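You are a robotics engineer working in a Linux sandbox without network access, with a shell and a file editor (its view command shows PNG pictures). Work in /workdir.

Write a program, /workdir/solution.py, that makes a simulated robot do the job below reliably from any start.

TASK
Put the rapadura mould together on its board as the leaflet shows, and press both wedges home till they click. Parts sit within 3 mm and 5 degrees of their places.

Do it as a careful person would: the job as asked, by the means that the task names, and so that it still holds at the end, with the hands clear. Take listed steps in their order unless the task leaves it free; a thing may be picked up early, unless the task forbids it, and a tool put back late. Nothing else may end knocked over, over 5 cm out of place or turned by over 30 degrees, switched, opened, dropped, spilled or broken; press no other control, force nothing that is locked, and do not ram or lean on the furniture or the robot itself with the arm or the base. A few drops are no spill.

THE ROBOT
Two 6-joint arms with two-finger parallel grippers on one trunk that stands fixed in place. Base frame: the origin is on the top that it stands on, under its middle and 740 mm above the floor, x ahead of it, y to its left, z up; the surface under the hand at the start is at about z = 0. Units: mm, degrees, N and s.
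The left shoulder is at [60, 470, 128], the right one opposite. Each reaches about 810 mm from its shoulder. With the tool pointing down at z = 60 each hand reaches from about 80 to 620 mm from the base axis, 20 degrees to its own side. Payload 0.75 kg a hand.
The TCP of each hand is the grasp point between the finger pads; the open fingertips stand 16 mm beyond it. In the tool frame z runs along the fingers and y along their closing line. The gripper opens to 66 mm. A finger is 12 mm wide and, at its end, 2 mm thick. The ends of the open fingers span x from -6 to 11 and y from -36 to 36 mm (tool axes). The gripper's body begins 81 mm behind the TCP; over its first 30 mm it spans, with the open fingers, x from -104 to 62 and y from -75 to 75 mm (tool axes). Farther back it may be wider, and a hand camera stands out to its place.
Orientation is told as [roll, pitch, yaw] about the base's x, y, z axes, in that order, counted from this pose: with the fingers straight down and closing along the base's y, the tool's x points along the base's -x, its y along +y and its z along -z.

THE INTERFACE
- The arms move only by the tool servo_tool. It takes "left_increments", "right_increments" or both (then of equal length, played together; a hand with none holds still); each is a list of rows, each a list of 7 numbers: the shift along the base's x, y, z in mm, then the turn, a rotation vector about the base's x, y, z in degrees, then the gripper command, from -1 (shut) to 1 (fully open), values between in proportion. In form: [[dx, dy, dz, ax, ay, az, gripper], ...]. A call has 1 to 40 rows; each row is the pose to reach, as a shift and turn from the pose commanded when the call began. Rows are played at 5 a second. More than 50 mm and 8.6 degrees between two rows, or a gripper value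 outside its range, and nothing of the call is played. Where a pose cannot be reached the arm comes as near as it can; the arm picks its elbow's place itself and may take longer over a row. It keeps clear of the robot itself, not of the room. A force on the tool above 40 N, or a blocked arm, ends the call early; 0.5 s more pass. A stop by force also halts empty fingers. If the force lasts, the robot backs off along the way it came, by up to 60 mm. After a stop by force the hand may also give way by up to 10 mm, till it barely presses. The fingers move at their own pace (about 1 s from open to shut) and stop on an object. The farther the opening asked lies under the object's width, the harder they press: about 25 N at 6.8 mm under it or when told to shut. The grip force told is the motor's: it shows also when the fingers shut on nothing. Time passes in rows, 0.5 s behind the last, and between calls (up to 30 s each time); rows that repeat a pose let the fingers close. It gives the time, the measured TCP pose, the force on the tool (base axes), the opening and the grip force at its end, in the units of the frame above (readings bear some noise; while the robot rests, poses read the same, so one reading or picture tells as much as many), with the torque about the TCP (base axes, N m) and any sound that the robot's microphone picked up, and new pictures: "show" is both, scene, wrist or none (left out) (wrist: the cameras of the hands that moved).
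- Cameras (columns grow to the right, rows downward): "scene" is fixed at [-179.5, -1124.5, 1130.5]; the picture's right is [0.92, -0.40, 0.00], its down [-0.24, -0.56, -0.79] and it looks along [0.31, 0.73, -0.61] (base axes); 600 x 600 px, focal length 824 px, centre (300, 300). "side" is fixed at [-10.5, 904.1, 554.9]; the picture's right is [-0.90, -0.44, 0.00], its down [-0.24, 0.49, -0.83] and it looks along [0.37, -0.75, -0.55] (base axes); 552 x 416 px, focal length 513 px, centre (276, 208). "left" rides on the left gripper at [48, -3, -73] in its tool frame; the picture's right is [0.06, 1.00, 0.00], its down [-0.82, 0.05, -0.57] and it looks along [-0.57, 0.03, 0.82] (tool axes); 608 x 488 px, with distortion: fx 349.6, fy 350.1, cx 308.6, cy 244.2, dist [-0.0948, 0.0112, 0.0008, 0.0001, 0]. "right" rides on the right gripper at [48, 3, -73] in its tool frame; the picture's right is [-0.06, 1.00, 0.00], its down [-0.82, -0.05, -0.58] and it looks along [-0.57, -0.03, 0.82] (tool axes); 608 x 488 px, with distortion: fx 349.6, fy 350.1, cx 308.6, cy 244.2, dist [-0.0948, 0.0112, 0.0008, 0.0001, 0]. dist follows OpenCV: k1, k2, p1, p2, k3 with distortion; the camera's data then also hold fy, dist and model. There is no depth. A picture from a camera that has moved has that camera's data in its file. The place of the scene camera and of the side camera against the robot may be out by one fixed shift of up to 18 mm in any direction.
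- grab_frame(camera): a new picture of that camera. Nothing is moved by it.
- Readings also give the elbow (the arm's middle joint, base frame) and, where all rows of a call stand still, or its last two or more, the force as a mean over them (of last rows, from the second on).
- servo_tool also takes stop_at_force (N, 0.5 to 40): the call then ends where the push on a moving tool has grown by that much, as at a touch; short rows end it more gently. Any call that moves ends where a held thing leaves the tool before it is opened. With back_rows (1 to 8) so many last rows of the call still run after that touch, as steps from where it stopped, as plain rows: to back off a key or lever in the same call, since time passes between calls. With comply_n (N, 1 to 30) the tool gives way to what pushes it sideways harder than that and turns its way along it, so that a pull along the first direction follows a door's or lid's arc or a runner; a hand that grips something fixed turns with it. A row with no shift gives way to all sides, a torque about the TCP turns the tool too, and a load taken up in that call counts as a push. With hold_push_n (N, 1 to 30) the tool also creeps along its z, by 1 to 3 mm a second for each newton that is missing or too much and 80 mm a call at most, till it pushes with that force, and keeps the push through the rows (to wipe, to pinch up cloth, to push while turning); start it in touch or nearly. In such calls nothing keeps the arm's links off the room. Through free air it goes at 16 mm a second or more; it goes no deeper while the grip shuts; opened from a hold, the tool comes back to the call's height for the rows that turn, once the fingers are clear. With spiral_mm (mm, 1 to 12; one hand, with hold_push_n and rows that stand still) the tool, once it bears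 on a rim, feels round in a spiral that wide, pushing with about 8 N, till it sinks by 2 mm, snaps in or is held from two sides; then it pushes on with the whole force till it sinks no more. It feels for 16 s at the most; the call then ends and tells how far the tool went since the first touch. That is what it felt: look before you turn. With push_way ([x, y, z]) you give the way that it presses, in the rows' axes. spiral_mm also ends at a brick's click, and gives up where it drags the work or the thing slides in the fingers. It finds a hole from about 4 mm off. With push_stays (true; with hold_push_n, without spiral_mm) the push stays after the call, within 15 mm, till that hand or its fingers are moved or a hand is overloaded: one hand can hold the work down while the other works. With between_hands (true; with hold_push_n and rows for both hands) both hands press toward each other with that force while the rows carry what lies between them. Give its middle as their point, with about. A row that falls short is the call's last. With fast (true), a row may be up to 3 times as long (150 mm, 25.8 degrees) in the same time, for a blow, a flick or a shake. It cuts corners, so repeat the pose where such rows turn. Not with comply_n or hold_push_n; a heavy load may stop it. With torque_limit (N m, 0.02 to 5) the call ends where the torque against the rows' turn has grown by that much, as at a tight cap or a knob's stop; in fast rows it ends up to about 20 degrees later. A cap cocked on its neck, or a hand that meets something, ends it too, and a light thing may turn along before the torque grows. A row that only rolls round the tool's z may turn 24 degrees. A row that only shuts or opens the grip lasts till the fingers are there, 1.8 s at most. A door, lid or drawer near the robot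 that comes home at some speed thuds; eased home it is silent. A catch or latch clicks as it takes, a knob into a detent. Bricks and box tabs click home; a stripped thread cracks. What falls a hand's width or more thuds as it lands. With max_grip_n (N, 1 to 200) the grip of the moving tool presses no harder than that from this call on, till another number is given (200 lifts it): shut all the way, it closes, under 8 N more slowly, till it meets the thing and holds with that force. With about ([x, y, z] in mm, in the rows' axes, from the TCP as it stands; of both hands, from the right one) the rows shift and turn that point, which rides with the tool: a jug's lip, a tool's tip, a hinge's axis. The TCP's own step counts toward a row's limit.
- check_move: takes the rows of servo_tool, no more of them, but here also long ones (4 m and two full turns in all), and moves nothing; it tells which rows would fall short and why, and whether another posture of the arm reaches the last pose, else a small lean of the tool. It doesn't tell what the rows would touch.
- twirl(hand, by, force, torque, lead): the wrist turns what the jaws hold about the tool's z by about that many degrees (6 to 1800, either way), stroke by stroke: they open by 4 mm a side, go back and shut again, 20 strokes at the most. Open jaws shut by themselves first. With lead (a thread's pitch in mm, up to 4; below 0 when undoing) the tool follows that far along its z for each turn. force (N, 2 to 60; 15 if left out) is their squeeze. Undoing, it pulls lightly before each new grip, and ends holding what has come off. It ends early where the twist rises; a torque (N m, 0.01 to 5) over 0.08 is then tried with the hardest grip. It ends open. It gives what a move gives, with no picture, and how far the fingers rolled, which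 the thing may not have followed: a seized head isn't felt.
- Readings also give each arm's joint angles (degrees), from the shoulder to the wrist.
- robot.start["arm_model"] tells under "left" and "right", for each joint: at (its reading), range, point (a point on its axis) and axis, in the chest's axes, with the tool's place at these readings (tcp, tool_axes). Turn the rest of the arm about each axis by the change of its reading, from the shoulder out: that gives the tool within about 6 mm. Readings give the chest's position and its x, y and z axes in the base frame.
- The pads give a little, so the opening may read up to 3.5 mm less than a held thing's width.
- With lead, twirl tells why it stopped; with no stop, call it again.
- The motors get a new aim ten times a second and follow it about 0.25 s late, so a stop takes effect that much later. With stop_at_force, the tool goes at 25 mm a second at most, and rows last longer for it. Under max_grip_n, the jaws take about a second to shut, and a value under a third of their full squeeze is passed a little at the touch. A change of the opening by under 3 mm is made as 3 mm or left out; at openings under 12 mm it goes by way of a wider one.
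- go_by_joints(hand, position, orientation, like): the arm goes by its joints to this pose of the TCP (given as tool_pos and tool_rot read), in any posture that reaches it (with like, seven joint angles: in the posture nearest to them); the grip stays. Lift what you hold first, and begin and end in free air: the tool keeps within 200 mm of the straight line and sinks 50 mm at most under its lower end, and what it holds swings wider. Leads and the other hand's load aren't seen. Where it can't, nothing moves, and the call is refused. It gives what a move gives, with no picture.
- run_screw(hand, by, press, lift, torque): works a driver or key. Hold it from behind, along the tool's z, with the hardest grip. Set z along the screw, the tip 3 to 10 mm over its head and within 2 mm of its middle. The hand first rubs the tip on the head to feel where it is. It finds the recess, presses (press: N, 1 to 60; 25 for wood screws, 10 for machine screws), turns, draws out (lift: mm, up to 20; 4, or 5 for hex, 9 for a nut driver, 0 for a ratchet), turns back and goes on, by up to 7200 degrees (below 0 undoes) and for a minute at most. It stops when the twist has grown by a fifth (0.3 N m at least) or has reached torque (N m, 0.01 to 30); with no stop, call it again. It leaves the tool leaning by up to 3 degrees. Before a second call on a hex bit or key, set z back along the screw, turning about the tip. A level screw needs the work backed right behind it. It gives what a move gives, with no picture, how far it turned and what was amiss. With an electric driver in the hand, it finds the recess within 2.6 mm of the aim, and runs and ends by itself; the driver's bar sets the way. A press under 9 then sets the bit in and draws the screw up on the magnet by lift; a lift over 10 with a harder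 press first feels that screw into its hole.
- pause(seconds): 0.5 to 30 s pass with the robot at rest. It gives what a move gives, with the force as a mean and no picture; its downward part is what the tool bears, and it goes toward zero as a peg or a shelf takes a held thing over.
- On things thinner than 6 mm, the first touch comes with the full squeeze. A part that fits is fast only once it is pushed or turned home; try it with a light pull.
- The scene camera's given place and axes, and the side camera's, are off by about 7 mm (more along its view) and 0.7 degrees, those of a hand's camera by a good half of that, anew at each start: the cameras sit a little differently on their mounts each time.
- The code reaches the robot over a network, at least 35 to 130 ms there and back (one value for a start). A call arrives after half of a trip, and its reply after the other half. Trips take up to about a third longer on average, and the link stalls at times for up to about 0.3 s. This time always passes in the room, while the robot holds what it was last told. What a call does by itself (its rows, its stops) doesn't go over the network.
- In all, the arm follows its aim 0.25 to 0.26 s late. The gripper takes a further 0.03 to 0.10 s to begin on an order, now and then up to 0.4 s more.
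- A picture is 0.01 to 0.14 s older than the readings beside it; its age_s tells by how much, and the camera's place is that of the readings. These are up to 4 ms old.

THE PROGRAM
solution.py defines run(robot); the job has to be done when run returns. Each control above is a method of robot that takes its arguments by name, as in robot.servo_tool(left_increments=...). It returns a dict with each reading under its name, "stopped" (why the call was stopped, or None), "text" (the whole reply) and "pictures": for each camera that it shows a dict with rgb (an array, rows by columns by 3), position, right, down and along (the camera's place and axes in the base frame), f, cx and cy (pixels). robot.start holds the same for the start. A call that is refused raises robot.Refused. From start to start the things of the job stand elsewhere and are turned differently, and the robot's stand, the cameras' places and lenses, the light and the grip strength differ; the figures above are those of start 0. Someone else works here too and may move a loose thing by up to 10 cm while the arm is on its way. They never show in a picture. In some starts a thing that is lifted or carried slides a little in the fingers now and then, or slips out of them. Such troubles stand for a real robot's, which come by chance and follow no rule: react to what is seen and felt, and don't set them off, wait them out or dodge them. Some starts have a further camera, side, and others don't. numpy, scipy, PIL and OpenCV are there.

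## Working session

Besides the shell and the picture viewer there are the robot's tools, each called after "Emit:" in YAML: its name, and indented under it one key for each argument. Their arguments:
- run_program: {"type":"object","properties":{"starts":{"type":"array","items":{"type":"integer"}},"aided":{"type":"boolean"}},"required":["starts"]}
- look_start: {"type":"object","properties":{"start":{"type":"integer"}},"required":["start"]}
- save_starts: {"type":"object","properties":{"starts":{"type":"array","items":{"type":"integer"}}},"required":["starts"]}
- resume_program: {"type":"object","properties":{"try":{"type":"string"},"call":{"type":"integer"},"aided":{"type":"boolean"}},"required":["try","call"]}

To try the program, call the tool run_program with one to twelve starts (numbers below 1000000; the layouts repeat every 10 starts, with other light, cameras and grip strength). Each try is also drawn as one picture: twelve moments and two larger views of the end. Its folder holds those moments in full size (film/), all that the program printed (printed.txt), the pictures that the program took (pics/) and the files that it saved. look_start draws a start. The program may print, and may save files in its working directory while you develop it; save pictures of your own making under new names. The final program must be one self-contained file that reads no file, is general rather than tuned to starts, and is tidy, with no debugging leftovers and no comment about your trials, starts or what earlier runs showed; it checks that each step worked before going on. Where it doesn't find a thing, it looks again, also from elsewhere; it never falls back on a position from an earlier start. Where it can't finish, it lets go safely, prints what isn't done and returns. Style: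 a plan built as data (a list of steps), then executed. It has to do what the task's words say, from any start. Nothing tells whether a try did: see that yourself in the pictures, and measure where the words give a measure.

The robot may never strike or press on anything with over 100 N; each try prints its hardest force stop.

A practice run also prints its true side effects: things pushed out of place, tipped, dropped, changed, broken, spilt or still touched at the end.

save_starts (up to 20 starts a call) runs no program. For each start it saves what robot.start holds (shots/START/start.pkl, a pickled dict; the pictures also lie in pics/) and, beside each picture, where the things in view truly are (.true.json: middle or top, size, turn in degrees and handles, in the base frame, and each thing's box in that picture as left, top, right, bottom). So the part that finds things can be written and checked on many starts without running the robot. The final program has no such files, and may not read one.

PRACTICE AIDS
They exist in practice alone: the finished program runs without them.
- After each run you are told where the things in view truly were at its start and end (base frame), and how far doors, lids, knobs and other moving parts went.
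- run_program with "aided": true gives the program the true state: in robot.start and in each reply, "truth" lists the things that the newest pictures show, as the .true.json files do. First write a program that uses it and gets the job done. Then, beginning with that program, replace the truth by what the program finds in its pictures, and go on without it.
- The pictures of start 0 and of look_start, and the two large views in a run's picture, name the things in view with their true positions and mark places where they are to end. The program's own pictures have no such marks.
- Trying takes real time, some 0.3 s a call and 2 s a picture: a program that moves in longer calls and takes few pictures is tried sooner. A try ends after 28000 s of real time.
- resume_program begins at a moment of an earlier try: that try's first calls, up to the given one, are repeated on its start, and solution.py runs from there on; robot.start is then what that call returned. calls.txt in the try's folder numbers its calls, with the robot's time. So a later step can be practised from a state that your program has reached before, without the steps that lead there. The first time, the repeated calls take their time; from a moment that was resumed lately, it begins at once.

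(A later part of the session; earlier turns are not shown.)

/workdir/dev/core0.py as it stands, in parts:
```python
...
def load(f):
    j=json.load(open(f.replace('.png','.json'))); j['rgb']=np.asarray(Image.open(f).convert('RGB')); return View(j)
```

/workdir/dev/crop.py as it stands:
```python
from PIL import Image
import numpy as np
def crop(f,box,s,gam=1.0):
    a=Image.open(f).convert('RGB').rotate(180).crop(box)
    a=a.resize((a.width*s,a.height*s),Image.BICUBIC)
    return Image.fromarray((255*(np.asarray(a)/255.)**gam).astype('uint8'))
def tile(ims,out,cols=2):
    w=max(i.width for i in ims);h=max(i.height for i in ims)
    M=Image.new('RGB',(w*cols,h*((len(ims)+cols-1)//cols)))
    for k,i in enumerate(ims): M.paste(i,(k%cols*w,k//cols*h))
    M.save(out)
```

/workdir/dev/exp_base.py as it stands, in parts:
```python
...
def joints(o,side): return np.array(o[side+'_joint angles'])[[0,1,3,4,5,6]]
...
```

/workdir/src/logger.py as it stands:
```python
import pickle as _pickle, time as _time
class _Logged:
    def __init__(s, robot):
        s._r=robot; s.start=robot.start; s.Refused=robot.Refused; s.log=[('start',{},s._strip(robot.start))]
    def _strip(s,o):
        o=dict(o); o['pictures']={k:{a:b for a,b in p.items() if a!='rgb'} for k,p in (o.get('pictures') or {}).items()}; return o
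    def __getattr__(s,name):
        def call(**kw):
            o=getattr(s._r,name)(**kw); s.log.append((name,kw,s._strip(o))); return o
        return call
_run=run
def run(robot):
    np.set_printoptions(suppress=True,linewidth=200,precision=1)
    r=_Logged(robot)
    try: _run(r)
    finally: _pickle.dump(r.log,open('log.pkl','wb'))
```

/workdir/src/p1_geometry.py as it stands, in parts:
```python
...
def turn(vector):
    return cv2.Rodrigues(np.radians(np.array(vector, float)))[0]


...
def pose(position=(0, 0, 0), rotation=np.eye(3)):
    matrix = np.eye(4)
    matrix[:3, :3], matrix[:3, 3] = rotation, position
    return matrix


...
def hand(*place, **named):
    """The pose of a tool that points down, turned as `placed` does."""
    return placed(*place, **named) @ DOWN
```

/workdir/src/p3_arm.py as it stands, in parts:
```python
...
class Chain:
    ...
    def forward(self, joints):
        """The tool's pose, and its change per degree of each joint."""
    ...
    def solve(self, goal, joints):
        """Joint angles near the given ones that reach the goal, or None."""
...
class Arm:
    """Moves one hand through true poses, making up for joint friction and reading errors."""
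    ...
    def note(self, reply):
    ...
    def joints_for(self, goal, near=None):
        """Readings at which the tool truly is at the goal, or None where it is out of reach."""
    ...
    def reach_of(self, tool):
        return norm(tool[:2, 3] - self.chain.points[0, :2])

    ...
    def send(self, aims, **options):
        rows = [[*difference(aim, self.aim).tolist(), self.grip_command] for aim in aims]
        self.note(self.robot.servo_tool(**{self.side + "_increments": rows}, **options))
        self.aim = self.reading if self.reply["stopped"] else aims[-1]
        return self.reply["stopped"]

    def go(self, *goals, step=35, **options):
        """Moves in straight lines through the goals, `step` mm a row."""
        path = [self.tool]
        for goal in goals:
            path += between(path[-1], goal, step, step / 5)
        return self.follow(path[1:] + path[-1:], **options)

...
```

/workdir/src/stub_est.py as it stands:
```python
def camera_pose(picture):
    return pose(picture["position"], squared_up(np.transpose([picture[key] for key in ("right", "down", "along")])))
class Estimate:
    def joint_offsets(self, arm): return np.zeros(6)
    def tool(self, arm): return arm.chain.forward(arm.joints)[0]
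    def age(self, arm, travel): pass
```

Emit:
run_program:
  starts: [2,3,4,5,6,7,8,9,16,17]

```text
start 2: the program ran to its end; ended at 36 s after 14 calls; force stops 0; side effects: none; picture: runs/007_start2/film.png
truly, at the start (base frame, mm): long slat middle [341.0, 362.0, 21.0], turned 3.0 degrees; long slat middle [455.0, 434.0, 21.0], turned -13.0 degrees; long slat middle [402.0, 539.0, 21.0], turned -9.0 degrees; cross slat middle [165.0, -191.0, 18.0], turned -91.0 degrees; cross slat middle [253.0, -165.0, 18.0], turned -103.0 degrees; cross slat middle [316.0, -138.0, 18.0], turned -87.0 degrees; cross slat middle [429.0, -132.0, 18.0], turned -81.0 degrees; wedge middle [507.0, -131.0, 37.0], turned -94.0 degrees; wedge middle [503.0, -185.0, 37.0], turned -94.0 degrees; wedge holder middle [505.0, -153.0, 11.0], turned -94.0 degrees; leaflet middle [620.0, 141.0, 133.0], turned -93.0 degrees
truly, at the end (base frame, mm): long slat middle [341.0, 362.0, 21.0], turned 3.0 degrees; long slat middle [455.0, 434.0, 21.0], turned -13.0 degrees; long slat middle [402.0, 539.0, 21.0], turned -9.0 degrees; cross slat middle [165.0, -191.0, 18.0], turned -91.0 degrees; cross slat middle [253.0, -165.0, 18.0], turned -103.0 degrees; cross slat middle [316.0, -138.0, 18.0], turned -87.0 degrees; cross slat middle [429.0, -132.0, 18.0], turned -81.0 degrees; wedge middle [507.0, -131.0, 37.0], turned -94.0 degrees; wedge middle [503.0, -185.0, 37.0], turned -94.0 degrees; wedge holder middle [505.0, -153.0, 11.0], turned -94.0 degrees; leaflet middle [620.0, 141.0, 133.0], turned -93.0 degrees; rapadura block middle [660.0, -350.0, 17.0], turned -86.0 degrees
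r (330, -330, 260, 0, 25) [ 2.5  0.5  6.2  0.   0.1 -0.4] 
l (300, 170, 280, 0, 0) [-0.5 -0.2 -0.9  0.6  0.2 -0. ] 
l (360, 300, 230, -90, 0) [ 2.5 -0.3  1.5 -0.7 -0.   0.1] 
l (360, 230, 140, -90, 0) [-1.8  2.3  0.2  0.1 -0.4 -0.3] 
l (370, 130, 150, 0, 0) [-2.6 -0.5 -4.5  1.   0.5 -0.1] 
l (380, 440, 300, -90, 20) [ 1.1  2.1  3.3 -0.2 -0.4 -0.3] 
l (380, 540, 300, -90, 10) [ 0.8 -1.   0.5 -0.4  0.1  0.2] 
l (330, 450, 300, 0, 20) [ 1.4 -0.3 -0.2  0.6 -0.5  0.2] 
r (330, -220, 280, 90, 15) [ 2.6 -0.4  5.6  0.3  0.1  0.7] 
r (330, -130, 220, 90, 8) [-2.4  2.2 -2.7  0.2  0.3  0.2] 
r (200, -130, 280, 90, 10) [-1.5  1.4  0.2  0.1 -0.  -0.1] 
r (220, -130, 280, 0, 10) [ 0.4 -0.5  1.2  0.4 -0.9 -0.7] 
r (400, -130, 230, 0, 0) [-0.  -0.6 -6.1 -0.4  0.5  0.2] 
r (370, -50, 170, 90, 0) [-0.5  0.6 -2.  -0.2  0.5 -0. ]

start 3: the program ran to its end; ended at 36 s after 14 calls; force stops 0; side effects: none; picture: runs/007_start3/film.png
truly, at the start (base frame, mm): long slat middle [328.0, 348.0, 21.0], turned -1.0 degrees; long slat middle [459.0, 423.0, 21.0], turned 8.0 degrees; long slat middle [437.0, 539.0, 21.0], turned 10.0 degrees; cross slat middle [211.0, -189.0, 18.0], turned -114.0 degrees; cross slat middle [337.0, -159.0, 18.0], turned -80.0 degrees; cross slat middle [409.0, -191.0, 18.0], turned -91.0 degrees; cross slat middle [461.0, -138.0, 18.0], turned -87.0 degrees; wedge middle [520.0, -37.0, 37.0], turned -99.0 degrees; wedge middle [512.0, -90.0, 37.0], turned -99.0 degrees; wedge holder middle [517.0, -58.0, 11.0], turned -99.0 degrees; leaflet middle [694.0, 76.0, 133.0], turned -95.0 degrees
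truly, at the end (base frame, mm): long slat middle [328.0, 348.0, 21.0], turned -1.0 degrees; long slat middle [459.0, 423.0, 21.0], turned 8.0 degrees; long slat middle [437.0, 539.0, 21.0], turned 10.0 degrees; cross slat middle [211.0, -189.0, 18.0], turned -114.0 degrees; cross slat middle [337.0, -159.0, 18.0], turned -80.0 degrees; cross slat middle [409.0, -191.0, 18.0], turned -91.0 degrees; cross slat middle [461.0, -138.0, 18.0], turned -87.0 degrees; wedge middle [520.0, -37.0, 37.0], turned -99.0 degrees; wedge middle [512.0, -90.0, 37.0], turned -99.0 degrees; wedge holder middle [517.0, -58.0, 11.0], turned -99.0 degrees; leaflet middle [694.0, 76.0, 133.0], turned -95.0 degrees
r (330, -330, 260, 0, 25) [ 3.5 -1.6  7.   0.   0.3 -0.3] 
l (300, 170, 280, 0, 0) [-0.  -0.6  1.3  0.4  0.3 -0.2] 
l (360, 300, 230, -90, 0) [ 0.8  1.4  1.  -0.2 -0.   0.2] 
l (360, 230, 140, -90, 0) [-3.3  1.9 -0.7 -0.2 -0.1 -0.2] 
l (370, 130, 150, 0, 0) [ 0.6 -0.1 -5.7  0.8  0.2  0.1] 
l (380, 440, 300, -90, 20) [-0.   0.8  2.5 -0.   0.  -0.3] 
l (380, 540, 300, -90, 10) [-0.3 -1.   0.9  0.1  0.2 -0.1] 
l (330, 450, 300, 0, 20) [ 0.8  0.   2.1 -0.1 -0.6  0.1] 
r (330, -220, 280, 90, 15) [-0.9  1.   5.8  0.3  0.3  0.5] 
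r (330, -130, 220, 90, 8) [-1.4 -0.9 -3.6 -0.   0.3  0.3] 
r (200, -130, 280, 90, 10) [ 0.6  1.   3.   0.4  0.1 -0.2] 
r (220, -130, 280, 0, 10) [-1.1  1.9  2.5  0.5 -0.9 -0.4] 
r (400, -130, 230, 0, 0) [ 1.3 -0.3 -5.7 -0.7  0.5  0.2] 
r (370, -50, 170, 90, 0) [-2.2 -1.6 -4.2 -0.2  0.7  0.1]

start 4: the program ran to its end; ended at 37 s after 14 calls; force stops 0; side effects: none; picture: runs/007_start4/film.png
truly, at the start (base frame, mm): long slat middle [328.0, 357.0, 21.0], turned 5.0 degrees; long slat middle [376.0, 453.0, 21.0], turned 2.0 degrees; long slat middle [341.0, 544.0, 21.0], turned 11.0 degrees; cross slat middle [99.0, -71.0, 18.0], turned -92.0 degrees; cross slat middle [168.0, -96.0, 18.0], turned -71.0 degrees; cross slat middle [273.0, -154.0, 18.0], turned -85.0 degrees; cross slat middle [392.0, -194.0, 18.0], turned -72.0 degrees; wedge middle [471.0, -8.0, 37.0], turned -108.0 degrees; wedge middle [454.0, -59.0, 37.0], turned -108.0 degrees; wedge holder middle [465.0, -28.0, 11.0], turned -108.0 degrees; leaflet middle [638.0, 197.0, 133.0], turned -93.0 degrees
truly, at the end (base frame, mm): long slat middle [328.0, 357.0, 21.0], turned 5.0 degrees; long slat middle [376.0, 453.0, 21.0], turned 2.0 degrees; long slat middle [341.0, 544.0, 21.0], turned 11.0 degrees; cross slat middle [99.0, -71.0, 18.0], turned -92.0 degrees; cross slat middle [168.0, -96.0, 18.0], turned -71.0 degrees; cross slat middle [273.0, -154.0, 18.0], turned -85.0 degrees; cross slat middle [392.0, -194.0, 18.0], turned -72.0 degrees; wedge middle [471.0, -8.0, 37.0], turned -108.0 degrees; wedge middle [454.0, -59.0, 37.0], turned -108.0 degrees; wedge holder middle [465.0, -28.0, 11.0], turned -108.0 degrees; leaflet middle [638.0, 197.0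, 133.0], turned -93.0 degrees; rapadura block middle [660.0, -350.0, 17.0], turned -86.0 degrees
r (330, -330, 260, 0, 25) [ 1.4 -2.   8.3  0.2 -0.  -0.3] 
l (300, 170, 280, 0, 0) [ 0.8 -0.2 -2.5  0.2  0.1  0.2] 
l (360, 300, 230, -90, 0) [ 0.9 -0.6  0.7 -0.2  0.1 -0.1] 
l (360, 230, 140, -90, 0) [-1.7  0.4  0.  -0.2  0.1  0.2] 
l (370, 130, 150, 0, 0) [-0.3  1.  -3.5  0.7  0.1 -0.1] 
l (380, 440, 300, -90, 20) [ 1.6 -0.8  2.8 -0.7 -0.1 -0.2] 
l (380, 540, 300, -90, 10) [-1.  -1.1 -0.6 -0.2  0.1  0.2] 
l (330, 450, 300, 0, 20) [-0.5  0.8  0.8  0.6  0.  -0. ] 
r (330, -220, 280, 90, 15) [0.3 1.2 5.1 0.3 0.4 0.6] 
r (330, -130, 220, 90, 8) [-1.6  2.  -5.  -0.4  0.9 -0.2] 
r (200, -130, 280, 90, 10) [ 0.2  1.8 -0.3 -0.1  0.3  0.2] 
r (220, -130, 280, 0, 10) [-0.1  0.2  1.1  0.9 -1.3 -0.7] 
r (400, -130, 230, 0, 0) [-1.  -0.9 -4.5 -0.4  0.6  0.3] 
r (370, -50, 170, 90, 0) [-1.5 -0.  -3.1 -0.4  0.8 -0. ]

start 5: the program ran to its end; ended at 36 s after 14 calls; force stops 0; side effects: none; picture: runs/007_start5/film.png
truly, at the start (base frame, mm): long slat middle [322.0, 376.0, 21.0], turned -14.0 degrees; long slat middle [395.0, 465.0, 21.0], turned -1.0 degrees; long slat middle [393.0, 523.0, 21.0], turned -2.0 degrees; cross slat middle [113.0, -142.0, 18.0], turned -90.0 degrees; cross slat middle [191.0, -143.0, 18.0], turned -83.0 degrees; cross slat middle [242.0, -133.0, 18.0], turned -88.0 degrees; cross slat middle [294.0, -141.0, 18.0], turned -80.0 degrees; wedge middle [463.0, -91.0, 37.0], turned -92.0 degrees; wedge middle [461.0, -145.0, 37.0], turned -92.0 degrees; wedge holder middle [462.0, -113.0, 11.0], turned -92.0 degrees; leaflet middle [657.0, 151.0, 133.0], turned -92.0 degrees
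truly, at the end (base frame, mm): long slat middle [322.0, 376.0, 21.0], turned -14.0 degrees; long slat middle [395.0, 465.0, 21.0], turned -1.0 degrees; long slat middle [393.0, 523.0, 21.0], turned -2.0 degrees; cross slat middle [113.0, -142.0, 18.0], turned -90.0 degrees; cross slat middle [191.0, -143.0, 18.0], turned -83.0 degrees; cross slat middle [242.0, -133.0, 18.0], turned -88.0 degrees; cross slat middle [294.0, -141.0, 18.0], turned -80.0 degrees; wedge middle [463.0, -91.0, 37.0], turned -92.0 degrees; wedge middle [461.0, -145.0, 37.0], turned -92.0 degrees; wedge holder middle [462.0, -113.0, 11.0], turned -92.0 degrees; leaflet middle [657.0, 151.0, 133.0], turned -92.0 degrees; rapadura block middle [660.0, -350.0, 17.0], turned -86.0 degrees
r (330, -330, 260, 0, 25) [ 1.1 -2.9  7.3  0.3  0.2 -0.3] 
l (300, 170, 280, 0, 0) [-0.4 -0.9 -2.   0.3  0.1 -0.1] 
l (360, 300, 230, -90, 0) [ 1.   0.7  1.8 -0.5  0.4 -0.1] 
l (360, 230, 140, -90, 0) [-1.5  1.4  1.3  0.2 -0.1  0.3] 
l (370, 130, 150, 0, 0) [-0.8 -0.5 -4.4  0.7  0.2 -0.2] 
l (380, 440, 300, -90, 20) [ 2.1 -0.7  2.  -0.2 -0.2 -0.1] 
l (380, 540, 300, -90, 10) [ 0.6 -0.3  1.8 -0.2 -0.1 -0.1] 
l (330, 450, 300, 0, 20) [-0.6  1.1 -0.5  0.4 -0.1  0.1] 
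r (330, -220, 280, 90, 15) [-1.8  3.4  4.1  0.2  0.2  0.7] 
r (330, -130, 220, 90, 8) [-1.7 -0.1 -5.5 -0.3  0.4  0. ] 
r (200, -130, 280, 90, 10) [-0.8  0.8 -1.1 -0.5  0.6 -0.2] 
r (220, -130, 280, 0, 10) [ 1.7  1.3  0.3  0.1 -1.1 -0.3] 
r (400, -130, 230, 0, 0) [ 1.8 -0.6 -2.9 -0.   0.1  0.1] 
r (370, -50, 170, 90, 0) [-1.9 -1.3 -4.1 -0.7  1.1 -0.3]

start 6: the program ran to its end; ended at 38 s after 14 calls; force stops 0; side effects: none; picture: runs/007_start6/film.png
truly, at the start (base frame, mm): long slat middle [354.0, 375.0, 21.0], turned 3.0 degrees; long slat middle [374.0, 442.0, 21.0], turned -1.0 degrees; long slat middle [358.0, 521.0, 21.0], turned -13.0 degrees; cross slat middle [131.0, -106.0, 18.0], turned -128.0 degrees; cross slat middle [225.0, -160.0, 18.0], turned -95.0 degrees; cross slat middle [440.0, -170.0, 18.0], turned -85.0 degrees; cross slat middle [281.0, -155.0, 18.0], turned -87.0 degrees; wedge middle [555.0, -104.0, 37.0], turned -126.0 degrees; wedge middle [524.0, -148.0, 37.0], turned -126.0 degrees; wedge holder middle [543.0, -122.0, 11.0], turned -126.0 degrees; leaflet middle [637.0, 172.0, 133.0], turned -94.0 degrees
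truly, at the end (base frame, mm): long slat middle [354.0, 375.0, 21.0], turned 3.0 degrees; long slat middle [374.0, 442.0, 21.0], turned -1.0 degrees; long slat middle [358.0, 521.0, 21.0], turned -13.0 degrees; cross slat middle [131.0, -106.0, 18.0], turned -128.0 degrees; cross slat middle [225.0, -160.0, 18.0], turned -95.0 degrees; cross slat middle [440.0, -170.0, 18.0], turned -85.0 degrees; cross slat middle [281.0, -155.0, 18.0], turned -87.0 degrees; wedge middle [555.0, -104.0, 37.0], turned -126.0 degrees; wedge middle [524.0, -148.0, 37.0], turned -126.0 degrees; wedge holder middle [543.0, -122.0, 11.0], turned -126.0 degrees; leaflet middle [637.0, 172.0, 133.0], turned -94.0 degrees
r (330, -330, 260, 0, 25) [ 0.8 -1.3  7.5  0.1  0.2 -0.3] 
l (300, 170, 280, 0, 0) [-0.4 -0.2  0.6  0.2  0.2 -0.2] 
l (360, 300, 230, -90, 0) [ 2.2  0.1 -0.8 -0.3  0.5  0.1] 
l (360, 230, 140, -90, 0) [-1.3 -0.1  1.6 -0.5  0.2 -0. ] 
l (370, 130, 150, 0, 0) [-2.1  0.4 -4.   0.8 -0.2  0. ] 
l (380, 440, 300, -90, 20) [-0.1 -1.4  3.7 -0.5  0.2 -0. ] 
l (380, 540, 300, -90, 10) [ 2.4  0.4  0.3 -0.  -0.2 -0. ] 
l (330, 450, 300, 0, 20) [-0.7 -0.5 -1.7  0.  -0.3  0.3] 
r (330, -220, 280, 90, 15) [0.7 0.5 5.1 0.2 0.4 0.6] 
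r (330, -130, 220, 90, 8) [-2.1  1.3 -2.6 -0.1  0.1  0.2] 
r (200, -130, 280, 90, 10) [-0.1  1.   0.4  0.2  0.3 -0.3] 
r (220, -130, 280, 0, 10) [ 0.1  1.3  0.7  0.4 -0.9 -0.5] 
r (400, -130, 230, 0, 0) [-0.8  0.2 -4.2 -0.3  0.3  0.2] 
r (370, -50, 170, 90, 0) [ 0.2 -0.7 -2.8 -0.3  0.9 -0.2]

start 7: the program ran to its end; ended at 37 s after 14 calls; force stops 0; side effects: none; picture: runs/007_start7/film.png
truly, at the start (base frame, mm): long slat middle [331.0, 375.0, 21.0], turned 0.0 degrees; long slat middle [310.0, 434.0, 21.0], turned -3.0 degrees; long slat middle [357.0, 512.0, 21.0], turned 11.0 degrees; cross slat middle [170.0, -33.0, 18.0], turned -81.0 degrees; cross slat middle [258.0, -138.0, 18.0], turned -81.0 degrees; cross slat middle [333.0, -135.0, 18.0], turned -91.0 degrees; cross slat middle [400.0, -141.0, 18.0], turned -78.0 degrees; wedge middle [488.0, -53.0, 37.0], turned -109.0 degrees; wedge middle [471.0, -104.0, 37.0], turned -109.0 degrees; rapadura block middle [658.0, -385.0, 51.0], turned -82.0 degrees; rapadura block middle [655.0, -420.0, 17.0], turned -93.0 degrees; rapadura block middle [660.0, -350.0, 17.0], turned -86.0 degrees; leaflet middle [618.0, 242.0, 133.0], turned -94.0 degrees; wedge holder middle [481.0, -73.0, 11.0], turned -109.0 degrees
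truly, at the end (base frame, mm): long slat middle [331.0, 375.0, 21.0], turned 0.0 degrees; long slat middle [310.0, 434.0, 21.0], turned -3.0 degrees; long slat middle [357.0, 512.0, 21.0], turned 11.0 degrees; cross slat middle [170.0, -33.0, 18.0], turned -81.0 degrees; cross slat middle [258.0, -138.0, 18.0], turned -81.0 degrees; cross slat middle [333.0, -135.0, 18.0], turned -91.0 degrees; cross slat middle [400.0, -141.0, 18.0], turned -78.0 degrees; wedge middle [488.0, -53.0, 37.0], turned -109.0 degrees; wedge middle [471.0, -104.0, 37.0], turned -109.0 degrees; wedge holder middle [481.0, -73.0, 11.0], turned -109.0 degrees; leaflet middle [618.0, 242.0, 133.0], turned -94.0 degrees; rapadura block middle [660.0, -350.0, 17.0], turned -86.0 degrees
r (330, -330, 260, 0, 25) [ 2.8 -0.1  0.3 -0.  -0.4 -0.2] 
l (300, 170, 280, 0, 0) [-2.1 -0.8 -1.9  0.2 -0.1 -0.2] 
l (360, 300, 230, -90, 0) [ 0.4  2.2 -0.2 -0.3  0.5  0.3] 
l (360, 230, 140, -90, 0) [-0.1 -0.6 -1.4  0.2 -0.1 -0.2] 
l (370, 130, 150, 0, 0) [ 0.1 -1.8 -1.8  0.3  0.1 -0.2] 
l (380, 440, 300, -90, 20) [ 3.   1.9  3.6 -0.4 -0.4 -0. ] 
l (380, 540, 300, -90, 10) [ 0.9 -0.3 -1.9 -0.1  0.7  0.2] 
l (330, 450, 300, 0, 20) [-3.5 -0.3 -0.7  0.4 -0.3  0.2] 
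r (330, -220, 280, 90, 15) [-1.2  0.8 -1.7  0.1  0.6  0.4] 
r (330, -130, 220, 90, 8) [-1.8  0.1 -1.1 -0.1  0.2 -0. ] 
r (200, -130, 280, 90, 10) [ 2.8  0.7 -2.8 -0.6  0.2 -0.3] 
r (220, -130, 280, 0, 10) [-0.1  1.1  3.2 -0.2 -0.8 -0.1] 
r (400, -130, 230, 0, 0) [ 3.1 -1.8 -5.9 -0.2  0.2  0. ] 
r (370, -50, 170, 90, 0) [-1.1  1.8 -1.7  0.4  0.5  0.3]

start 8: the program ran to its end; ended at 38 s after 14 calls; force stops 0; side effects: none; picture: runs/007_start8/film.png
truly, at the start (base frame, mm): long slat middle [311.0, 364.0, 21.0], turned 6.0 degrees; long slat middle [341.0, 437.0, 21.0], turned 0.0 degrees; long slat middle [337.0, 478.0, 21.0], turned 3.0 degrees; cross slat middle [113.0, -137.0, 18.0], turned -103.0 degrees; cross slat middle [181.0, -157.0, 18.0], turned -100.0 degrees; cross slat middle [268.0, -139.0, 18.0], turned -70.0 degrees; cross slat middle [395.0, -161.0, 18.0], turned -60.0 degrees; wedge middle [524.0, -97.0, 37.0], turned -91.0 degrees; wedge middle [523.0, -151.0, 37.0], turned -91.0 degrees; wedge holder middle [523.0, -118.0, 11.0], turned -91.0 degrees; leaflet middle [622.0, 192.0, 133.0], turned -91.0 degrees
truly, at the end (base frame, mm): long slat middle [311.0, 364.0, 21.0], turned 6.0 degrees; long slat middle [341.0, 437.0, 21.0], turned 0.0 degrees; long slat middle [337.0, 478.0, 21.0], turned 3.0 degrees; cross slat middle [113.0, -137.0, 18.0], turned -103.0 degrees; cross slat middle [181.0, -157.0, 18.0], turned -100.0 degrees; cross slat middle [268.0, -139.0, 18.0], turned -70.0 degrees; cross slat middle [395.0, -161.0, 18.0], turned -60.0 degrees; wedge middle [524.0, -97.0, 37.0], turned -91.0 degrees; wedge middle [523.0, -151.0, 37.0], turned -91.0 degrees; wedge holder middle [523.0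, -118.0, 11.0], turned -91.0 degrees; leaflet middle [622.0, 192.0, 133.0], turned -91.0 degrees; rapadura block middle [660.0, -350.0, 17.0], turned -86.0 degrees
r (330, -330, 260, 0, 25) [ 2.1 -0.4  3.9 -0.1  0.2 -0.2] 
l (300, 170, 280, 0, 0) [ 0.5 -1.6  1.1  0.  -0.2  0. ] 
l (360, 300, 230, -90, 0) [ 0.2  2.1  1.6 -0.3  0.8 -0. ] 
l (360, 230, 140, -90, 0) [-2.8 -1.1  0.5 -0.4  0.2  0.1] 
l (370, 130, 150, 0, 0) [-1.5 -0.6 -4.   0.4 -0.3  0.1] 
l (380, 440, 300, -90, 20) [ 2.3 -1.2  3.6 -0.5  0.3 -0.1] 
l (380, 540, 300, -90, 10) [-1.3 -1.   2.3 -0.2  0.6 -0.1] 
l (330, 450, 300, 0, 20) [-1.6  0.9 -0.4  0.2 -0.1  0.3] 
r (330, -220, 280, 90, 15) [0.1 1.4 3.9 0.5 0.5 0.7] 
r (330, -130, 220, 90, 8) [-1.9  0.5 -2.8 -0.2  0.4  0. ] 
r (200, -130, 280, 90, 10) [ 1.   1.   0.5 -0.1  0.  -0.2] 
r (220, -130, 280, 0, 10) [ 0.1  0.1 -0.1 -0.  -1.  -0.5] 
r (400, -130, 230, 0, 0) [ 1.1 -0.3 -4.5 -0.   0.5  0.3] 
r (370, -50, 170, 90, 0) [-1.2 -0.  -2.5 -0.3  0.6 -0. ]

start 9: the program ran to its end; ended at 37 s after 14 calls; force stops 0; side effects: none; picture: runs/007_start9/film.png
truly, at the start (base frame, mm): long slat middle [345.0, 361.0, 21.0], turned -4.0 degrees; long slat middle [309.0, 433.0, 21.0], turned -11.0 degrees; long slat middle [400.0, 531.0, 21.0], turned -3.0 degrees; cross slat middle [127.0, -67.0, 18.0], turned -72.0 degrees; cross slat middle [253.0, -155.0, 18.0], turned -88.0 degrees; cross slat middle [212.0, -152.0, 18.0], turned -88.0 degrees; cross slat middle [468.0, -107.0, 18.0], turned -110.0 degrees; wedge middle [550.0, -64.0, 37.0], turned -83.0 degrees; wedge middle [557.0, -117.0, 37.0], turned -83.0 degrees; rapadura block middle [658.0, -385.0, 51.0], turned -82.0 degrees; rapadura block middle [655.0,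 -420.0, 17.0], turned -93.0 degrees; rapadura block middle [660.0, -350.0, 17.0], turned -86.0 degrees; leaflet middle [626.0, 218.0, 133.0], turned -85.0 degrees
truly, at the end (base frame, mm): long slat middle [345.0, 361.0, 21.0], turned -4.0 degrees; long slat middle [309.0, 433.0, 21.0], turned -11.0 degrees; long slat middle [400.0, 531.0, 21.0], turned -3.0 degrees; cross slat middle [127.0, -67.0, 18.0], turned -72.0 degrees; cross slat middle [253.0, -155.0, 18.0], turned -88.0 degrees; cross slat middle [212.0, -152.0, 18.0], turned -88.0 degrees; cross slat middle [468.0, -107.0, 18.0], turned -110.0 degrees; wedge middle [550.0, -64.0, 37.0], turned -83.0 degrees; wedge middle [557.0, -117.0, 37.0], turned -83.0 degrees; wedge holder middle [553.0, -85.0, 11.0], turned -83.0 degrees; leaflet middle [626.0, 218.0, 133.0], turned -85.0 degrees; rapadura block middle [660.0, -350.0, 17.0], turned -86.0 degrees
r (330, -330, 260, 0, 25) [ 4.   1.4  2.5 -0.3 -0.3 -0.2] 
l (300, 170, 280, 0, 0) [ 0.4 -1.4 -0.2  0.1 -0.  -0.1] 
l (360, 300, 230, -90, 0) [ 0.5  1.3 -3.1 -0.   0.9 -0. ] 
l (360, 230, 140, -90, 0) [-3.1  0.   2.6 -0.4  0.1 -0. ] 
l (370, 130, 150, 0, 0) [-1.2  0.9 -3.5  0.3 -0.5  0. ] 
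l (380, 440, 300, -90, 20) [ 1.4 -1.9  8.4 -0.6  0.2  0.3] 
l (380, 540, 300, -90, 10) [ 4.   0.7  5.6 -0.2 -0.7  0.1] 
l (330, 450, 300, 0, 20) [-1.   1.3  2.1  0.3 -0.7 -0. ] 
r (330, -220, 280, 90, 15) [ 1.4 -0.9 -0.8  0.2  0.4  0.4] 
r (330, -130, 220, 90, 8) [-0.  -1.3 -1.4  0.   0.4 -0.1] 
r (200, -130, 280, 90, 10) [-2.9  1.4 -2.1 -0.3  0.3  0.1] 
r (220, -130, 280, 0, 10) [ 1.5  1.5 -0.1 -0.4 -0.7 -0.1] 
r (400, -130, 230, 0, 0) [-1.  -0.5 -1.4  0.  -0.1  0.1] 
r (370, -50, 170, 90, 0) [ 0.4 -1.6 -0.5  0.4  0.6 -0.1]

start 16: the program ran to its end; ended at 37 s after 14 calls; force stops 0; side effects: none; picture: runs/007_start16/film.png
truly, at the start (base frame, mm): long slat middle [354.0, 375.0, 21.0], turned 3.0 degrees; long slat middle [374.0, 442.0, 21.0], turned -1.0 degrees; long slat middle [358.0, 521.0, 21.0], turned -13.0 degrees; cross slat middle [131.0, -106.0, 18.0], turned -128.0 degrees; cross slat middle [225.0, -160.0, 18.0], turned -95.0 degrees; cross slat middle [440.0, -170.0, 18.0], turned -85.0 degrees; cross slat middle [281.0, -155.0, 18.0], turned -87.0 degrees; wedge middle [555.0, -104.0, 37.0], turned -126.0 degrees; wedge middle [524.0, -148.0, 37.0], turned -126.0 degrees; wedge holder middle [543.0, -122.0, 11.0], turned -126.0 degrees; leaflet middle [637.0, 172.0, 133.0], turned -94.0 degrees
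truly, at the end (base frame, mm): long slat middle [354.0, 375.0, 21.0], turned 3.0 degrees; long slat middle [374.0, 442.0, 21.0], turned -1.0 degrees; long slat middle [358.0, 521.0, 21.0], turned -13.0 degrees; cross slat middle [131.0, -106.0, 18.0], turned -128.0 degrees; cross slat middle [225.0, -160.0, 18.0], turned -95.0 degrees; cross slat middle [440.0, -170.0, 18.0], turned -85.0 degrees; cross slat middle [281.0, -155.0, 18.0], turned -87.0 degrees; wedge middle [555.0, -104.0, 37.0], turned -126.0 degrees; wedge middle [524.0, -148.0, 37.0], turned -126.0 degrees; wedge holder middle [543.0, -122.0, 11.0], turned -126.0 degrees; leaflet middle [637.0, 172.0, 133.0], turned -94.0 degrees; rapadura block middle [660.0, -350.0, 17.0], turned -86.0 degrees
r (330, -330, 260, 0, 25) [ 1.3 -0.4  6.6  0.2  0.1 -0.3] 
l (300, 170, 280, 0, 0) [-1.4 -1.3  1.3  0.6  0.2 -0.2] 
l (360, 300, 230, -90, 0) [ 2.   1.4 -2.2 -0.2  0.1  0.2] 
l (360, 230, 140, -90, 0) [-2.7  2.1  2.8 -0.4 -0.4 -0.2] 
l (370, 130, 150, 0, 0) [-1.7  0.8 -6.3  0.9  0.5 -0.2] 
l (380, 440, 300, -90, 20) [ 1.7 -1.7  4.4 -0.2 -0.5 -0.1] 
l (380, 540, 300, -90, 10) [-0.5  0.4  0.3 -0.4  0.1 -0.1] 
l (330, 450, 300, 0, 20) [-0.2  1.2  0.4  0.3 -0.2  0.4] 
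r (330, -220, 280, 90, 15) [0.1 0.2 6.6 0.1 0.1 0.4] 
r (330, -130, 220, 90, 8) [ 0.8  0.5 -2.8 -0.1  0.3 -0.1] 
r (200, -130, 280, 90, 10) [-1.5  2.2 -0.8 -0.1  0.3 -0.2] 
r (220, -130, 280, 0, 10) [ 0.1  1.1 -0.3  0.5 -1.  -0.3] 
r (400, -130, 230, 0, 0) [ 0.9 -2.2 -3.5 -0.3  0.3  0.3] 
r (370, -50, 170, 90, 0) [ 0.4  0.5 -2.5 -0.3  0.8 -0.2]

start 17: the program ran to its end; ended at 36 s after 14 calls; force stops 0; side effects: none; picture: runs/007_start17/film.png
truly, at the start (base frame, mm): long slat middle [331.0, 375.0, 21.0], turned 0.0 degrees; long slat middle [310.0, 434.0, 21.0], turned -3.0 degrees; long slat middle [357.0, 512.0, 21.0], turned 11.0 degrees; cross slat middle [170.0, -33.0, 18.0], turned -81.0 degrees; cross slat middle [258.0, -138.0, 18.0], turned -81.0 degrees; cross slat middle [333.0, -135.0, 18.0], turned -91.0 degrees; cross slat middle [400.0, -141.0, 18.0], turned -78.0 degrees; wedge middle [488.0, -53.0, 37.0], turned -109.0 degrees; wedge middle [471.0, -104.0, 37.0], turned -109.0 degrees; rapadura block middle [658.0, -385.0, 51.0], turned -82.0 degrees; leaflet middle [618.0, 242.0, 133.0], turned -94.0 degrees; rapadura block middle [655.0, -420.0, 17.0], turned -93.0 degrees; rapadura block middle [660.0, -350.0, 17.0], turned -86.0 degrees
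truly, at the end (base frame, mm): long slat middle [331.0, 375.0, 21.0], turned 0.0 degrees; long slat middle [310.0, 434.0, 21.0], turned -3.0 degrees; long slat middle [357.0, 512.0, 21.0], turned 11.0 degrees; cross slat middle [170.0, -33.0, 18.0], turned -81.0 degrees; cross slat middle [258.0, -138.0, 18.0], turned -81.0 degrees; cross slat middle [333.0, -135.0, 18.0], turned -91.0 degrees; cross slat middle [400.0, -141.0, 18.0], turned -78.0 degrees; wedge middle [488.0, -53.0, 37.0], turned -109.0 degrees; wedge middle [471.0, -104.0, 37.0], turned -109.0 degrees; wedge holder middle [481.0, -73.0, 11.0], turned -109.0 degrees; leaflet middle [618.0, 242.0, 133.0], turned -94.0 degrees; rapadura block middle [660.0, -350.0, 17.0], turned -86.0 degrees
r (330, -330, 260, 0, 25) [-0.8  1.4  2.8 -0.   0.  -0.2] 
l (300, 170, 280, 0, 0) [-0.7  3.2 -0.3  0.3 -0.  -0.2] 
l (360, 300, 230, -90, 0) [ 2.8 -2.9  2.2 -0.5  0.2  0.2] 
l (360, 230, 140, -90, 0) [-1.   2.1 -4.8  0.5  0.4 -0.3] 
l (370, 130, 150, 0, 0) [-0.5  0.5 -2.6  0.4 -0.1  0. ] 
l (380, 440, 300, -90, 20) [ 0.9 -0.7  5.3 -0.3 -0.4 -0. ] 
l (380, 540, 300, -90, 10) [ 0.  -2.9 -0.9 -0.3  0.5 -0. ] 
l (330, 450, 300, 0, 20) [-3.2  2.8 -0.   0.4  0.1  0.3] 
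r (330, -220, 280, 90, 15) [ 3.2  0.8 -1.5 -0.1 -0.   0.5] 
r (330, -130, 220, 90, 8) [-0.4  1.5 -5.6 -0.5  0.5  0. ] 
r (200, -130, 280, 90, 10) [ 0.7  1.   1.6 -0.6  0.5 -0.2] 
r (220, -130, 280, 0, 10) [-1.6 -2.3  2.   0.1 -0.4 -0.2] 
r (400, -130, 230, 0, 0) [ 1.4 -2.  -8.6 -0.7  0.5  0.1] 
r (370, -50, 170, 90, 0) [-1.1  2.8 -3.5 -0.   0.4  0.1]
```

```bash
cd /workdir; cat > dev/lib.py <<'E'
import sys,pickle,json,glob,os,time
import numpy as np
from PIL import Image
sys.path.insert(0,'/workdir/dev')
from crop import tile
np.set_printoptions(suppress=True,linewidth=220,precision=2)
def src(*names):
    return ''.join(open(f'/workdir/src/{n}.py').read() for n in names)
def load_log(d):
    log=pickle.load(open(d+'/log.pkl','rb'))
    for k,(name,kw,o) in enumerate(log):
        for cam,p in o['pictures'].items():
            f=f'{d}/pics/{k:03d}_{cam}.png'
            if os.path.exists(f): p['file']=f; p['rgb']=np.asarray(Image.open(f).convert('RGB'))
    return log
SURVEY=sorted(glob.glob('/workdir/runs/00[67]_start*'),key=lambda d:int(d.split('start')[-1]))
def truth(d):
    k=int(d.split('start')[-1])%10
    out={}
    for f in glob.glob(f'/workdir/shots/{k}/pics/*.true.json')+glob.glob(f'/workdir/shots/{k+10}/pics/*.true.json'):
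        for t in json.load(open(f))['things']: out[(t['name'],*t['centre'])]=t
    return list(out.values())
E
cat > dev/an6.py <<'E'
from lib import *
exec(src('p1_geometry','stub_est','p3_arm'))
rows=[]
for si,d in enumerate(SURVEY):
    log=pickle.load(open(d+'/log.pkl','rb'))
    class Rb: start=log[0][2]
    A={s:Arm(Rb,s,Estimate()) for s in ('left','right')}; q0={s:A[s].joints for s in A}; 
    for name,kw,o in log[1:]:
        s='left' if 'left_increments' in kw else 'right'; a=A[s]; R=np.array(kw[s+'_increments'])
        at=lambda r:pose(a.aim[:3,3]+r[:3],turn(r[3:6])@a.aim[:3,:3])
        a.note(o); qc=a.chain.solve(at(R[-1]),a.joints); qp=a.chain.solve(at(R[-3]),a.joints); a.aim=at(R[-1])
        T,J=a.chain.forward(a.joints)
        rows.append((si,s=='left',a.joints.copy(),qc-a.joints,qc-qp,np.linalg.inv(J)[:,:3],J[2].copy(),a.reach_of(T)))
si=np.array([r[0] for r in rows]); lf=np.array([r[1] for r in rows]); Q,LAG,DV,JI,JZ,RE=[np.array([r[k] for r in rows]) for k in range(2,8)]
for k in range(14): print(k,int(lf[k]),Q[k::14].mean(0).round(),'dv',DV[k::14].mean(0).round(1),'lag',LAG[k::14].mean(0),'sd',LAG[k::14].std(0))
# joint regression
N=len(rows); S=np.clip(DV/0.1,-1,1); X=[];y=[]
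for n in range(N):
    for j in range(6):
        x=np.zeros((6,5)); g=JZ[n,j]/7
        x[j]=[1,g,S[n,j],S[n,j]*abs(g),np.clip(DV[n,j],-4,4)]
        dd=np.zeros((24,3)); dd[si[n]*2+lf[n]]=JI[n,j]
        X.append(np.r_[x.ravel(),dd.ravel()]); y.append(LAG[n,j])
X=np.array(X);y=np.array(y); w=np.linalg.solve(X.T@X+np.diag(np.r_[np.full(30,.01),np.full(72,.001)]),X.T@y)
print(w[:30].reshape(6,5)); print(w[30:].reshape(12,6)); r=(y-X@w).reshape(N,6); print(r.std(0)); print(np.array([r[k::14].mean(0) for k in range(14)]))
E
python3 dev/an6.py
```

```text
0 0 [ 21.   5.  81.  10. 118.  24.] dv [-2.8 -0.3  0.6  0.3  3.5 -2.4] lag [ 0.17 -1.2   1.7  -0.28 -1.21 -0.35] sd [0.19 0.69 0.84 0.33 0.55 0.26]
1 1 [ 52.   6.  72.  -0. 102.  51.] dv [ 3.5  3.  -4.1 -0.1  1.   3.5] lag [-0.02  0.12 -0.14  0.14 -0.5   0.19] sd [0.2  0.3  0.59 0.12 0.38 0.18]
2 1 [ 29.  -3.  93.   0.  90. -61.] dv [-1.8 -0.2  1.   0.  -0.8 -8.8] lag [ 0.19 -1.62  0.9  -0.34 -1.16  0.1 ] sd [0.13 0.18 0.33 0.19 0.26 0.17]
3 1 [ 39.   6.  99.   0.  75. -51.] dv [ 2.2  2.9  0.7 -0.1 -3.6  2.2] lag [ 0.35  0.49  0.34 -0.54 -0.97  0.57] sd [0.13 0.21 0.32 0.12 0.31 0.22]
4 1 [48. 21. 77. -0. 83. 48.] dv [ 0.6  1.3 -2.1 -0.   0.8  7.5] lag [ 0.11  0.25 -0.54  0.05 -0.27  0.28] sd [0.1  0.24 0.35 0.14 0.34 0.14]
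5 1 [ 17.  -3.  82. -20. 107. -78.] dv [ -2.8  -1.3  -0.4  -1.8  -0.2 -10. ] lag [ 0.06 -1.92  0.63 -0.48 -1.08  0.31] sd [0.18 0.18 0.36 0.15 0.3  0.16]
6 1 [ -6.  -6.  83. -10. 101. -98.] dv [-7.9  2.  -1.4  3.4 -1.1 -7.1] lag [ 0.06 -0.44  0.77 -0.19 -1.49  0.26] sd [0.19 0.25 0.42 0.14 0.37 0.2 ]
7 1 [  3.  -3.  82.   1. 121.   4.] dv [ 0.2 -0.3  0.5  2.1  0.4  7.9] lag [ 0.25 -1.6   1.17  0.11 -0.54  0.46] sd [0.1  0.18 0.32 0.16 0.21 0.2 ]
8 0 [ 48.  10.  67. -11. 113. -46.] dv [ 1.6 -1.1 -0.2 -1.2 -1.5 -5.5] lag [ 0.47 -1.6   1.6  -0.54 -2.22  0.33] sd [0.16 0.58 0.84 0.16 0.84 0.17]
9 0 [ 54.  20.  65.  -5. 101. -37.] dv [ 1.3  2.7 -1.1  1.2 -2.8  1.8] lag [ 0.43  0.02  0.7  -0.3  -1.86  0.65] sd [0.23 0.25 0.61 0.2  0.71 0.23]
10 0 [ 70.  10.  68.  -4. 112. -21.] dv [ 3.5 -1.3 -1.2  0.3  2.5  3.4] lag [ 0.46 -2.28  1.5  -0.42 -1.66  0.51] sd [0.18 0.19 0.69 0.21 0.66 0.22]
11 0 [ 61.   7.  71.   8. 106.  63.] dv [-0.5 -0.6  0.8  0.6 -1.2  6.4] lag [-0.25 -1.86  1.86  0.29 -1.57 -0.  ] sd [0.1  0.27 0.34 0.22 0.3  0.07]
12 0 [ 45.  27.  53.   0. 101.  45.] dv [-2.2  4.2 -5.  -1.2 -0.1 -2.4] lag [-0.08  0.14  0.43 -0.22 -1.2  -0.02] sd [0.12 0.17 0.6  0.21 0.51 0.18]
13 0 [ 53.  36.  48.   0.  97. -36.] dv [ 0.6  0.9 -0.8  0.  -0.2 -6.3] lag [ 0.35 -0.18  0.84 -0.5  -1.76 -0.08] sd [0.12 0.31 0.8  0.21 0.78 0.15]
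[[ 0.12  0.    0.17  0.    0.  ]
 [-1.07  0.08  0.11  0.47  0.18]
 [ 1.15  1.95 -0.89  1.44  0.19]
 [-0.21  2.48  0.1   0.24  0.02]
 [ 0.25 -2.79  0.31  2.19 -0.03]
 [ 0.13 -0.    0.48  0.01 -0.07]]
[[  1.01   0.76  -8.35   1.81  -1.3   -6.13]
 [  0.57   1.31 -10.72   1.    -0.38  -6.36]
 [  0.95   1.04  -8.82   1.1   -0.89  -6.01]
 [  0.24   2.47 -10.6    1.4   -0.9   -6.61]
 [  0.93   2.2  -11.49   1.11  -0.43  -3.55]
 [  1.57   1.77 -10.56   0.65  -0.98  -5.84]
 [  1.18   1.35 -10.38   0.41  -0.86  -6.09]
 [  0.66   0.48  -2.84   1.13  -1.18  -4.06]
 [  0.43   0.66  -8.53   0.94  -1.33  -7.6 ]
 [  0.21   0.81  -4.24   1.24  -2.31  -6.67]
 [  1.15   0.36 -10.08   1.77  -0.42  -6.23]
 [  2.3   -0.54  -4.79   0.79  -1.17  -4.64]]
[0.22 0.29 0.34 0.28 0.34 0.2 ]
[[ 0.04  0.12  0.08 -0.1   0.02 -0.18]
 [-0.28  0.14 -0.07  0.4   0.19 -0.14]
 [ 0.19 -0.2   0.05 -0.15 -0.04  0.12]
 [ 0.05  0.01 -0.1  -0.24 -0.04  0.11]
 [-0.16  0.07 -0.07  0.27  0.06 -0.03]
 [ 0.   -0.1  -0.12  0.18  0.03 -0.13]
 [-0.08 -0.09  0.29 -0.01 -0.38 -0.08]
 [-0.2   0.   -0.03  0.1   0.15 -0.02]
 [ 0.18  0.39 -0.03 -0.11 -0.09  0.05]
 [ 0.16 -0.06 -0.17 -0.15 -0.06  0.06]
 [ 0.24 -0.24  0.09 -0.28 -0.4   0.11]
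 [-0.15  0.02  0.06  0.28  0.27 -0.03]
 [-0.04 -0.02 -0.08  0.12  0.47  0.15]
 [ 0.07 -0.04  0.1  -0.3  -0.18  0.01]]
```

```bash
cd /workdir; cat > src/x_fric.py <<'E'
def run(robot):
    est=Estimate(); L=Arm(robot,'left',est); R=Arm(robot,'right',est); out=[]
    def test(A,*p):
        A.go(hand(*p)); q=A.joints_for(hand(*p)); u=np.array([1.5,-2.5,2,1.5,2,1.5])
        for a,b,s in ((0,-1,0),(-1,0,1),(0,1,1),(1,0,-1)):
            A.send([A.chain.forward(q+u*(a+(b-a)*k/3))[0] for k in (1,2,3,3)])
            if s: out.append((A.side,A.joints.copy(),A.chain.solve(A.aim,q)-A.joints,np.sign(u)*s))
    test(R,330,-330,200,0,10)
    for p in [(370,220,130,-90),(300,160,130,-90),(440,150,130,-90),(370,50,130,0),(370,260,130,0),(300,170,280,0),(200,20,120,-90),(330,360,110,0),(450,530,110,0),(310,520,110,0),(330,450,300,0,20),(300,400,220,0)]: test(L,*p)
    for p in [(200,-190,110,90),(120,-80,110,90),(300,-150,110,90),(420,-180,110,90),(450,-120,120,90),(370,20,150,0,-25),(500,-120,140,0,-25),(220,-130,280,0,10),(300,-330,220,0)]: test(R,*p)
    import pickle; pickle.dump(out,open('fric.pkl','wb'))
E
cat src/p1_geometry.py src/stub_est.py src/p3_arm.py src/x_fric.py src/logger.py > solution.py
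python3 - <<'E'
import pickle,numpy as np
exec(open('/workdir/solution.py').read())
class Rb: start=pickle.load(open('/workdir/shots/0/start.pkl','rb'))
est=Estimate(); L=Arm(Rb,'left',est); R=Arm(Rb,'right',est)
for p in [(370,220,130,-90),(300,160,130,-90),(440,150,130,-90),(370,50,130,0),(370,260,130,0),(300,170,280,0),(200,20,120,-90),(330,360,110,0),(450,530,110,0),(310,520,110,0),(330,450,300,0,20),(300,400,220,0)]: print(p,L.joints_for(hand(*p)).round())
for p in [(200,-190,110,90),(120,-80,110,90),(300,-150,110,90),(420,-180,110,90),(450,-120,120,90),(370,20,150,0,-25),(500,-120,140,0,-25),(220,-130,280,0,10),(300,-330,220,0)]: print(p,R.joints_for(hand(*p)))
E
```

```text
(370, 220, 130, -90) [ 39.  10.  96.  -0.  74. -51.]
(300, 160, 130, -90) [ 52.   9.  98.  -0.  73. -38.]
(440, 150, 130, -90) [ 40.  29.  67.  -0.  84. -50.]
(370, 50, 130, 0) [54. 35. 56.  0. 88. 54.]
(370, 260, 130, 0) [ 34.   6. 102.   0.  72.  34.]
(300, 170, 280, 0) [ 51.   6.  73.   0. 101.  51.]
(200, 20, 120, -90) [ 73.  24.  77.  -0.  79. -17.]
(330, 360, 110, 0) [ 22.  -8. 122.   0.  66.  22.]
(450, 530, 110, 0) [ -9.  10. 100.  -0.  70.  -9.]
(310, 520, 110, 0) [-11. -15. 129.  -0.  66. -11.]
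(330, 450, 300, 0, 20) [  3.  -3.  82.   1. 121.   4.]
(300, 400, 220, 0) [ 16. -21. 112.   0.  88.  16.]
(200, -190, 110, 90) [ 6.34157527e+01 -3.94466902e+00  1.17843707e+02 -2.06137106e-02
  6.61438224e+01 -2.66175001e+01]
(120, -80, 110, 90) [ 8.12372623e+01  1.03780598e+01  9.96034315e+01 -5.84166032e-03
  7.00656145e+01 -8.80225463e+00]
(300, -150, 110, 90) [ 5.31137549e+01  1.13377998e+01  9.82526085e+01 -2.77093297e-02
  7.04480667e+01 -3.69184253e+01]
(420, -180, 110, 90) [ 3.88390299e+01  2.27628932e+01  8.10718898e+01 -3.56527584e-02
  7.61958024e+01 -5.11938370e+01]
(450, -120, 120, 90) [ 4.18923596e+01  3.59810487e+01  5.70586806e+01 -3.35727968e-02
  8.69927119e+01 -4.81469141e+01]
(370, 20, 150, 0, -25) [ 65.25371686  40.37565121  47.09414404 -22.75362763  82.16372495
  66.28479626]
(500, -120, 140, 0, -25) [ 44.52043879  29.92707307  67.1766949  -18.93147257  65.75891524
  49.69531898]
(220, -130, 280, 0, 10) [ 60.1700381    7.40048306  71.26071731   9.0662334  106.18179159
  62.2922041 ]
(300, -330, 220, 0) [ 3.02197030e+01 -1.52999042e+01  1.07825312e+02  2.38436094e-02
  8.75159484e+01  3.01776398e+01]
```

```bash
cd /workdir; sed -i 's/(420,-180,110,90),(450,-120,120,90)/(420,-180,130,90),(450,-120,140,90)/' src/x_fric.py; cat src/p1_geometry.py src/stub_est.py src/p3_arm.py src/x_fric.py src/logger.py > solution.py
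```

```text
(no output)
```

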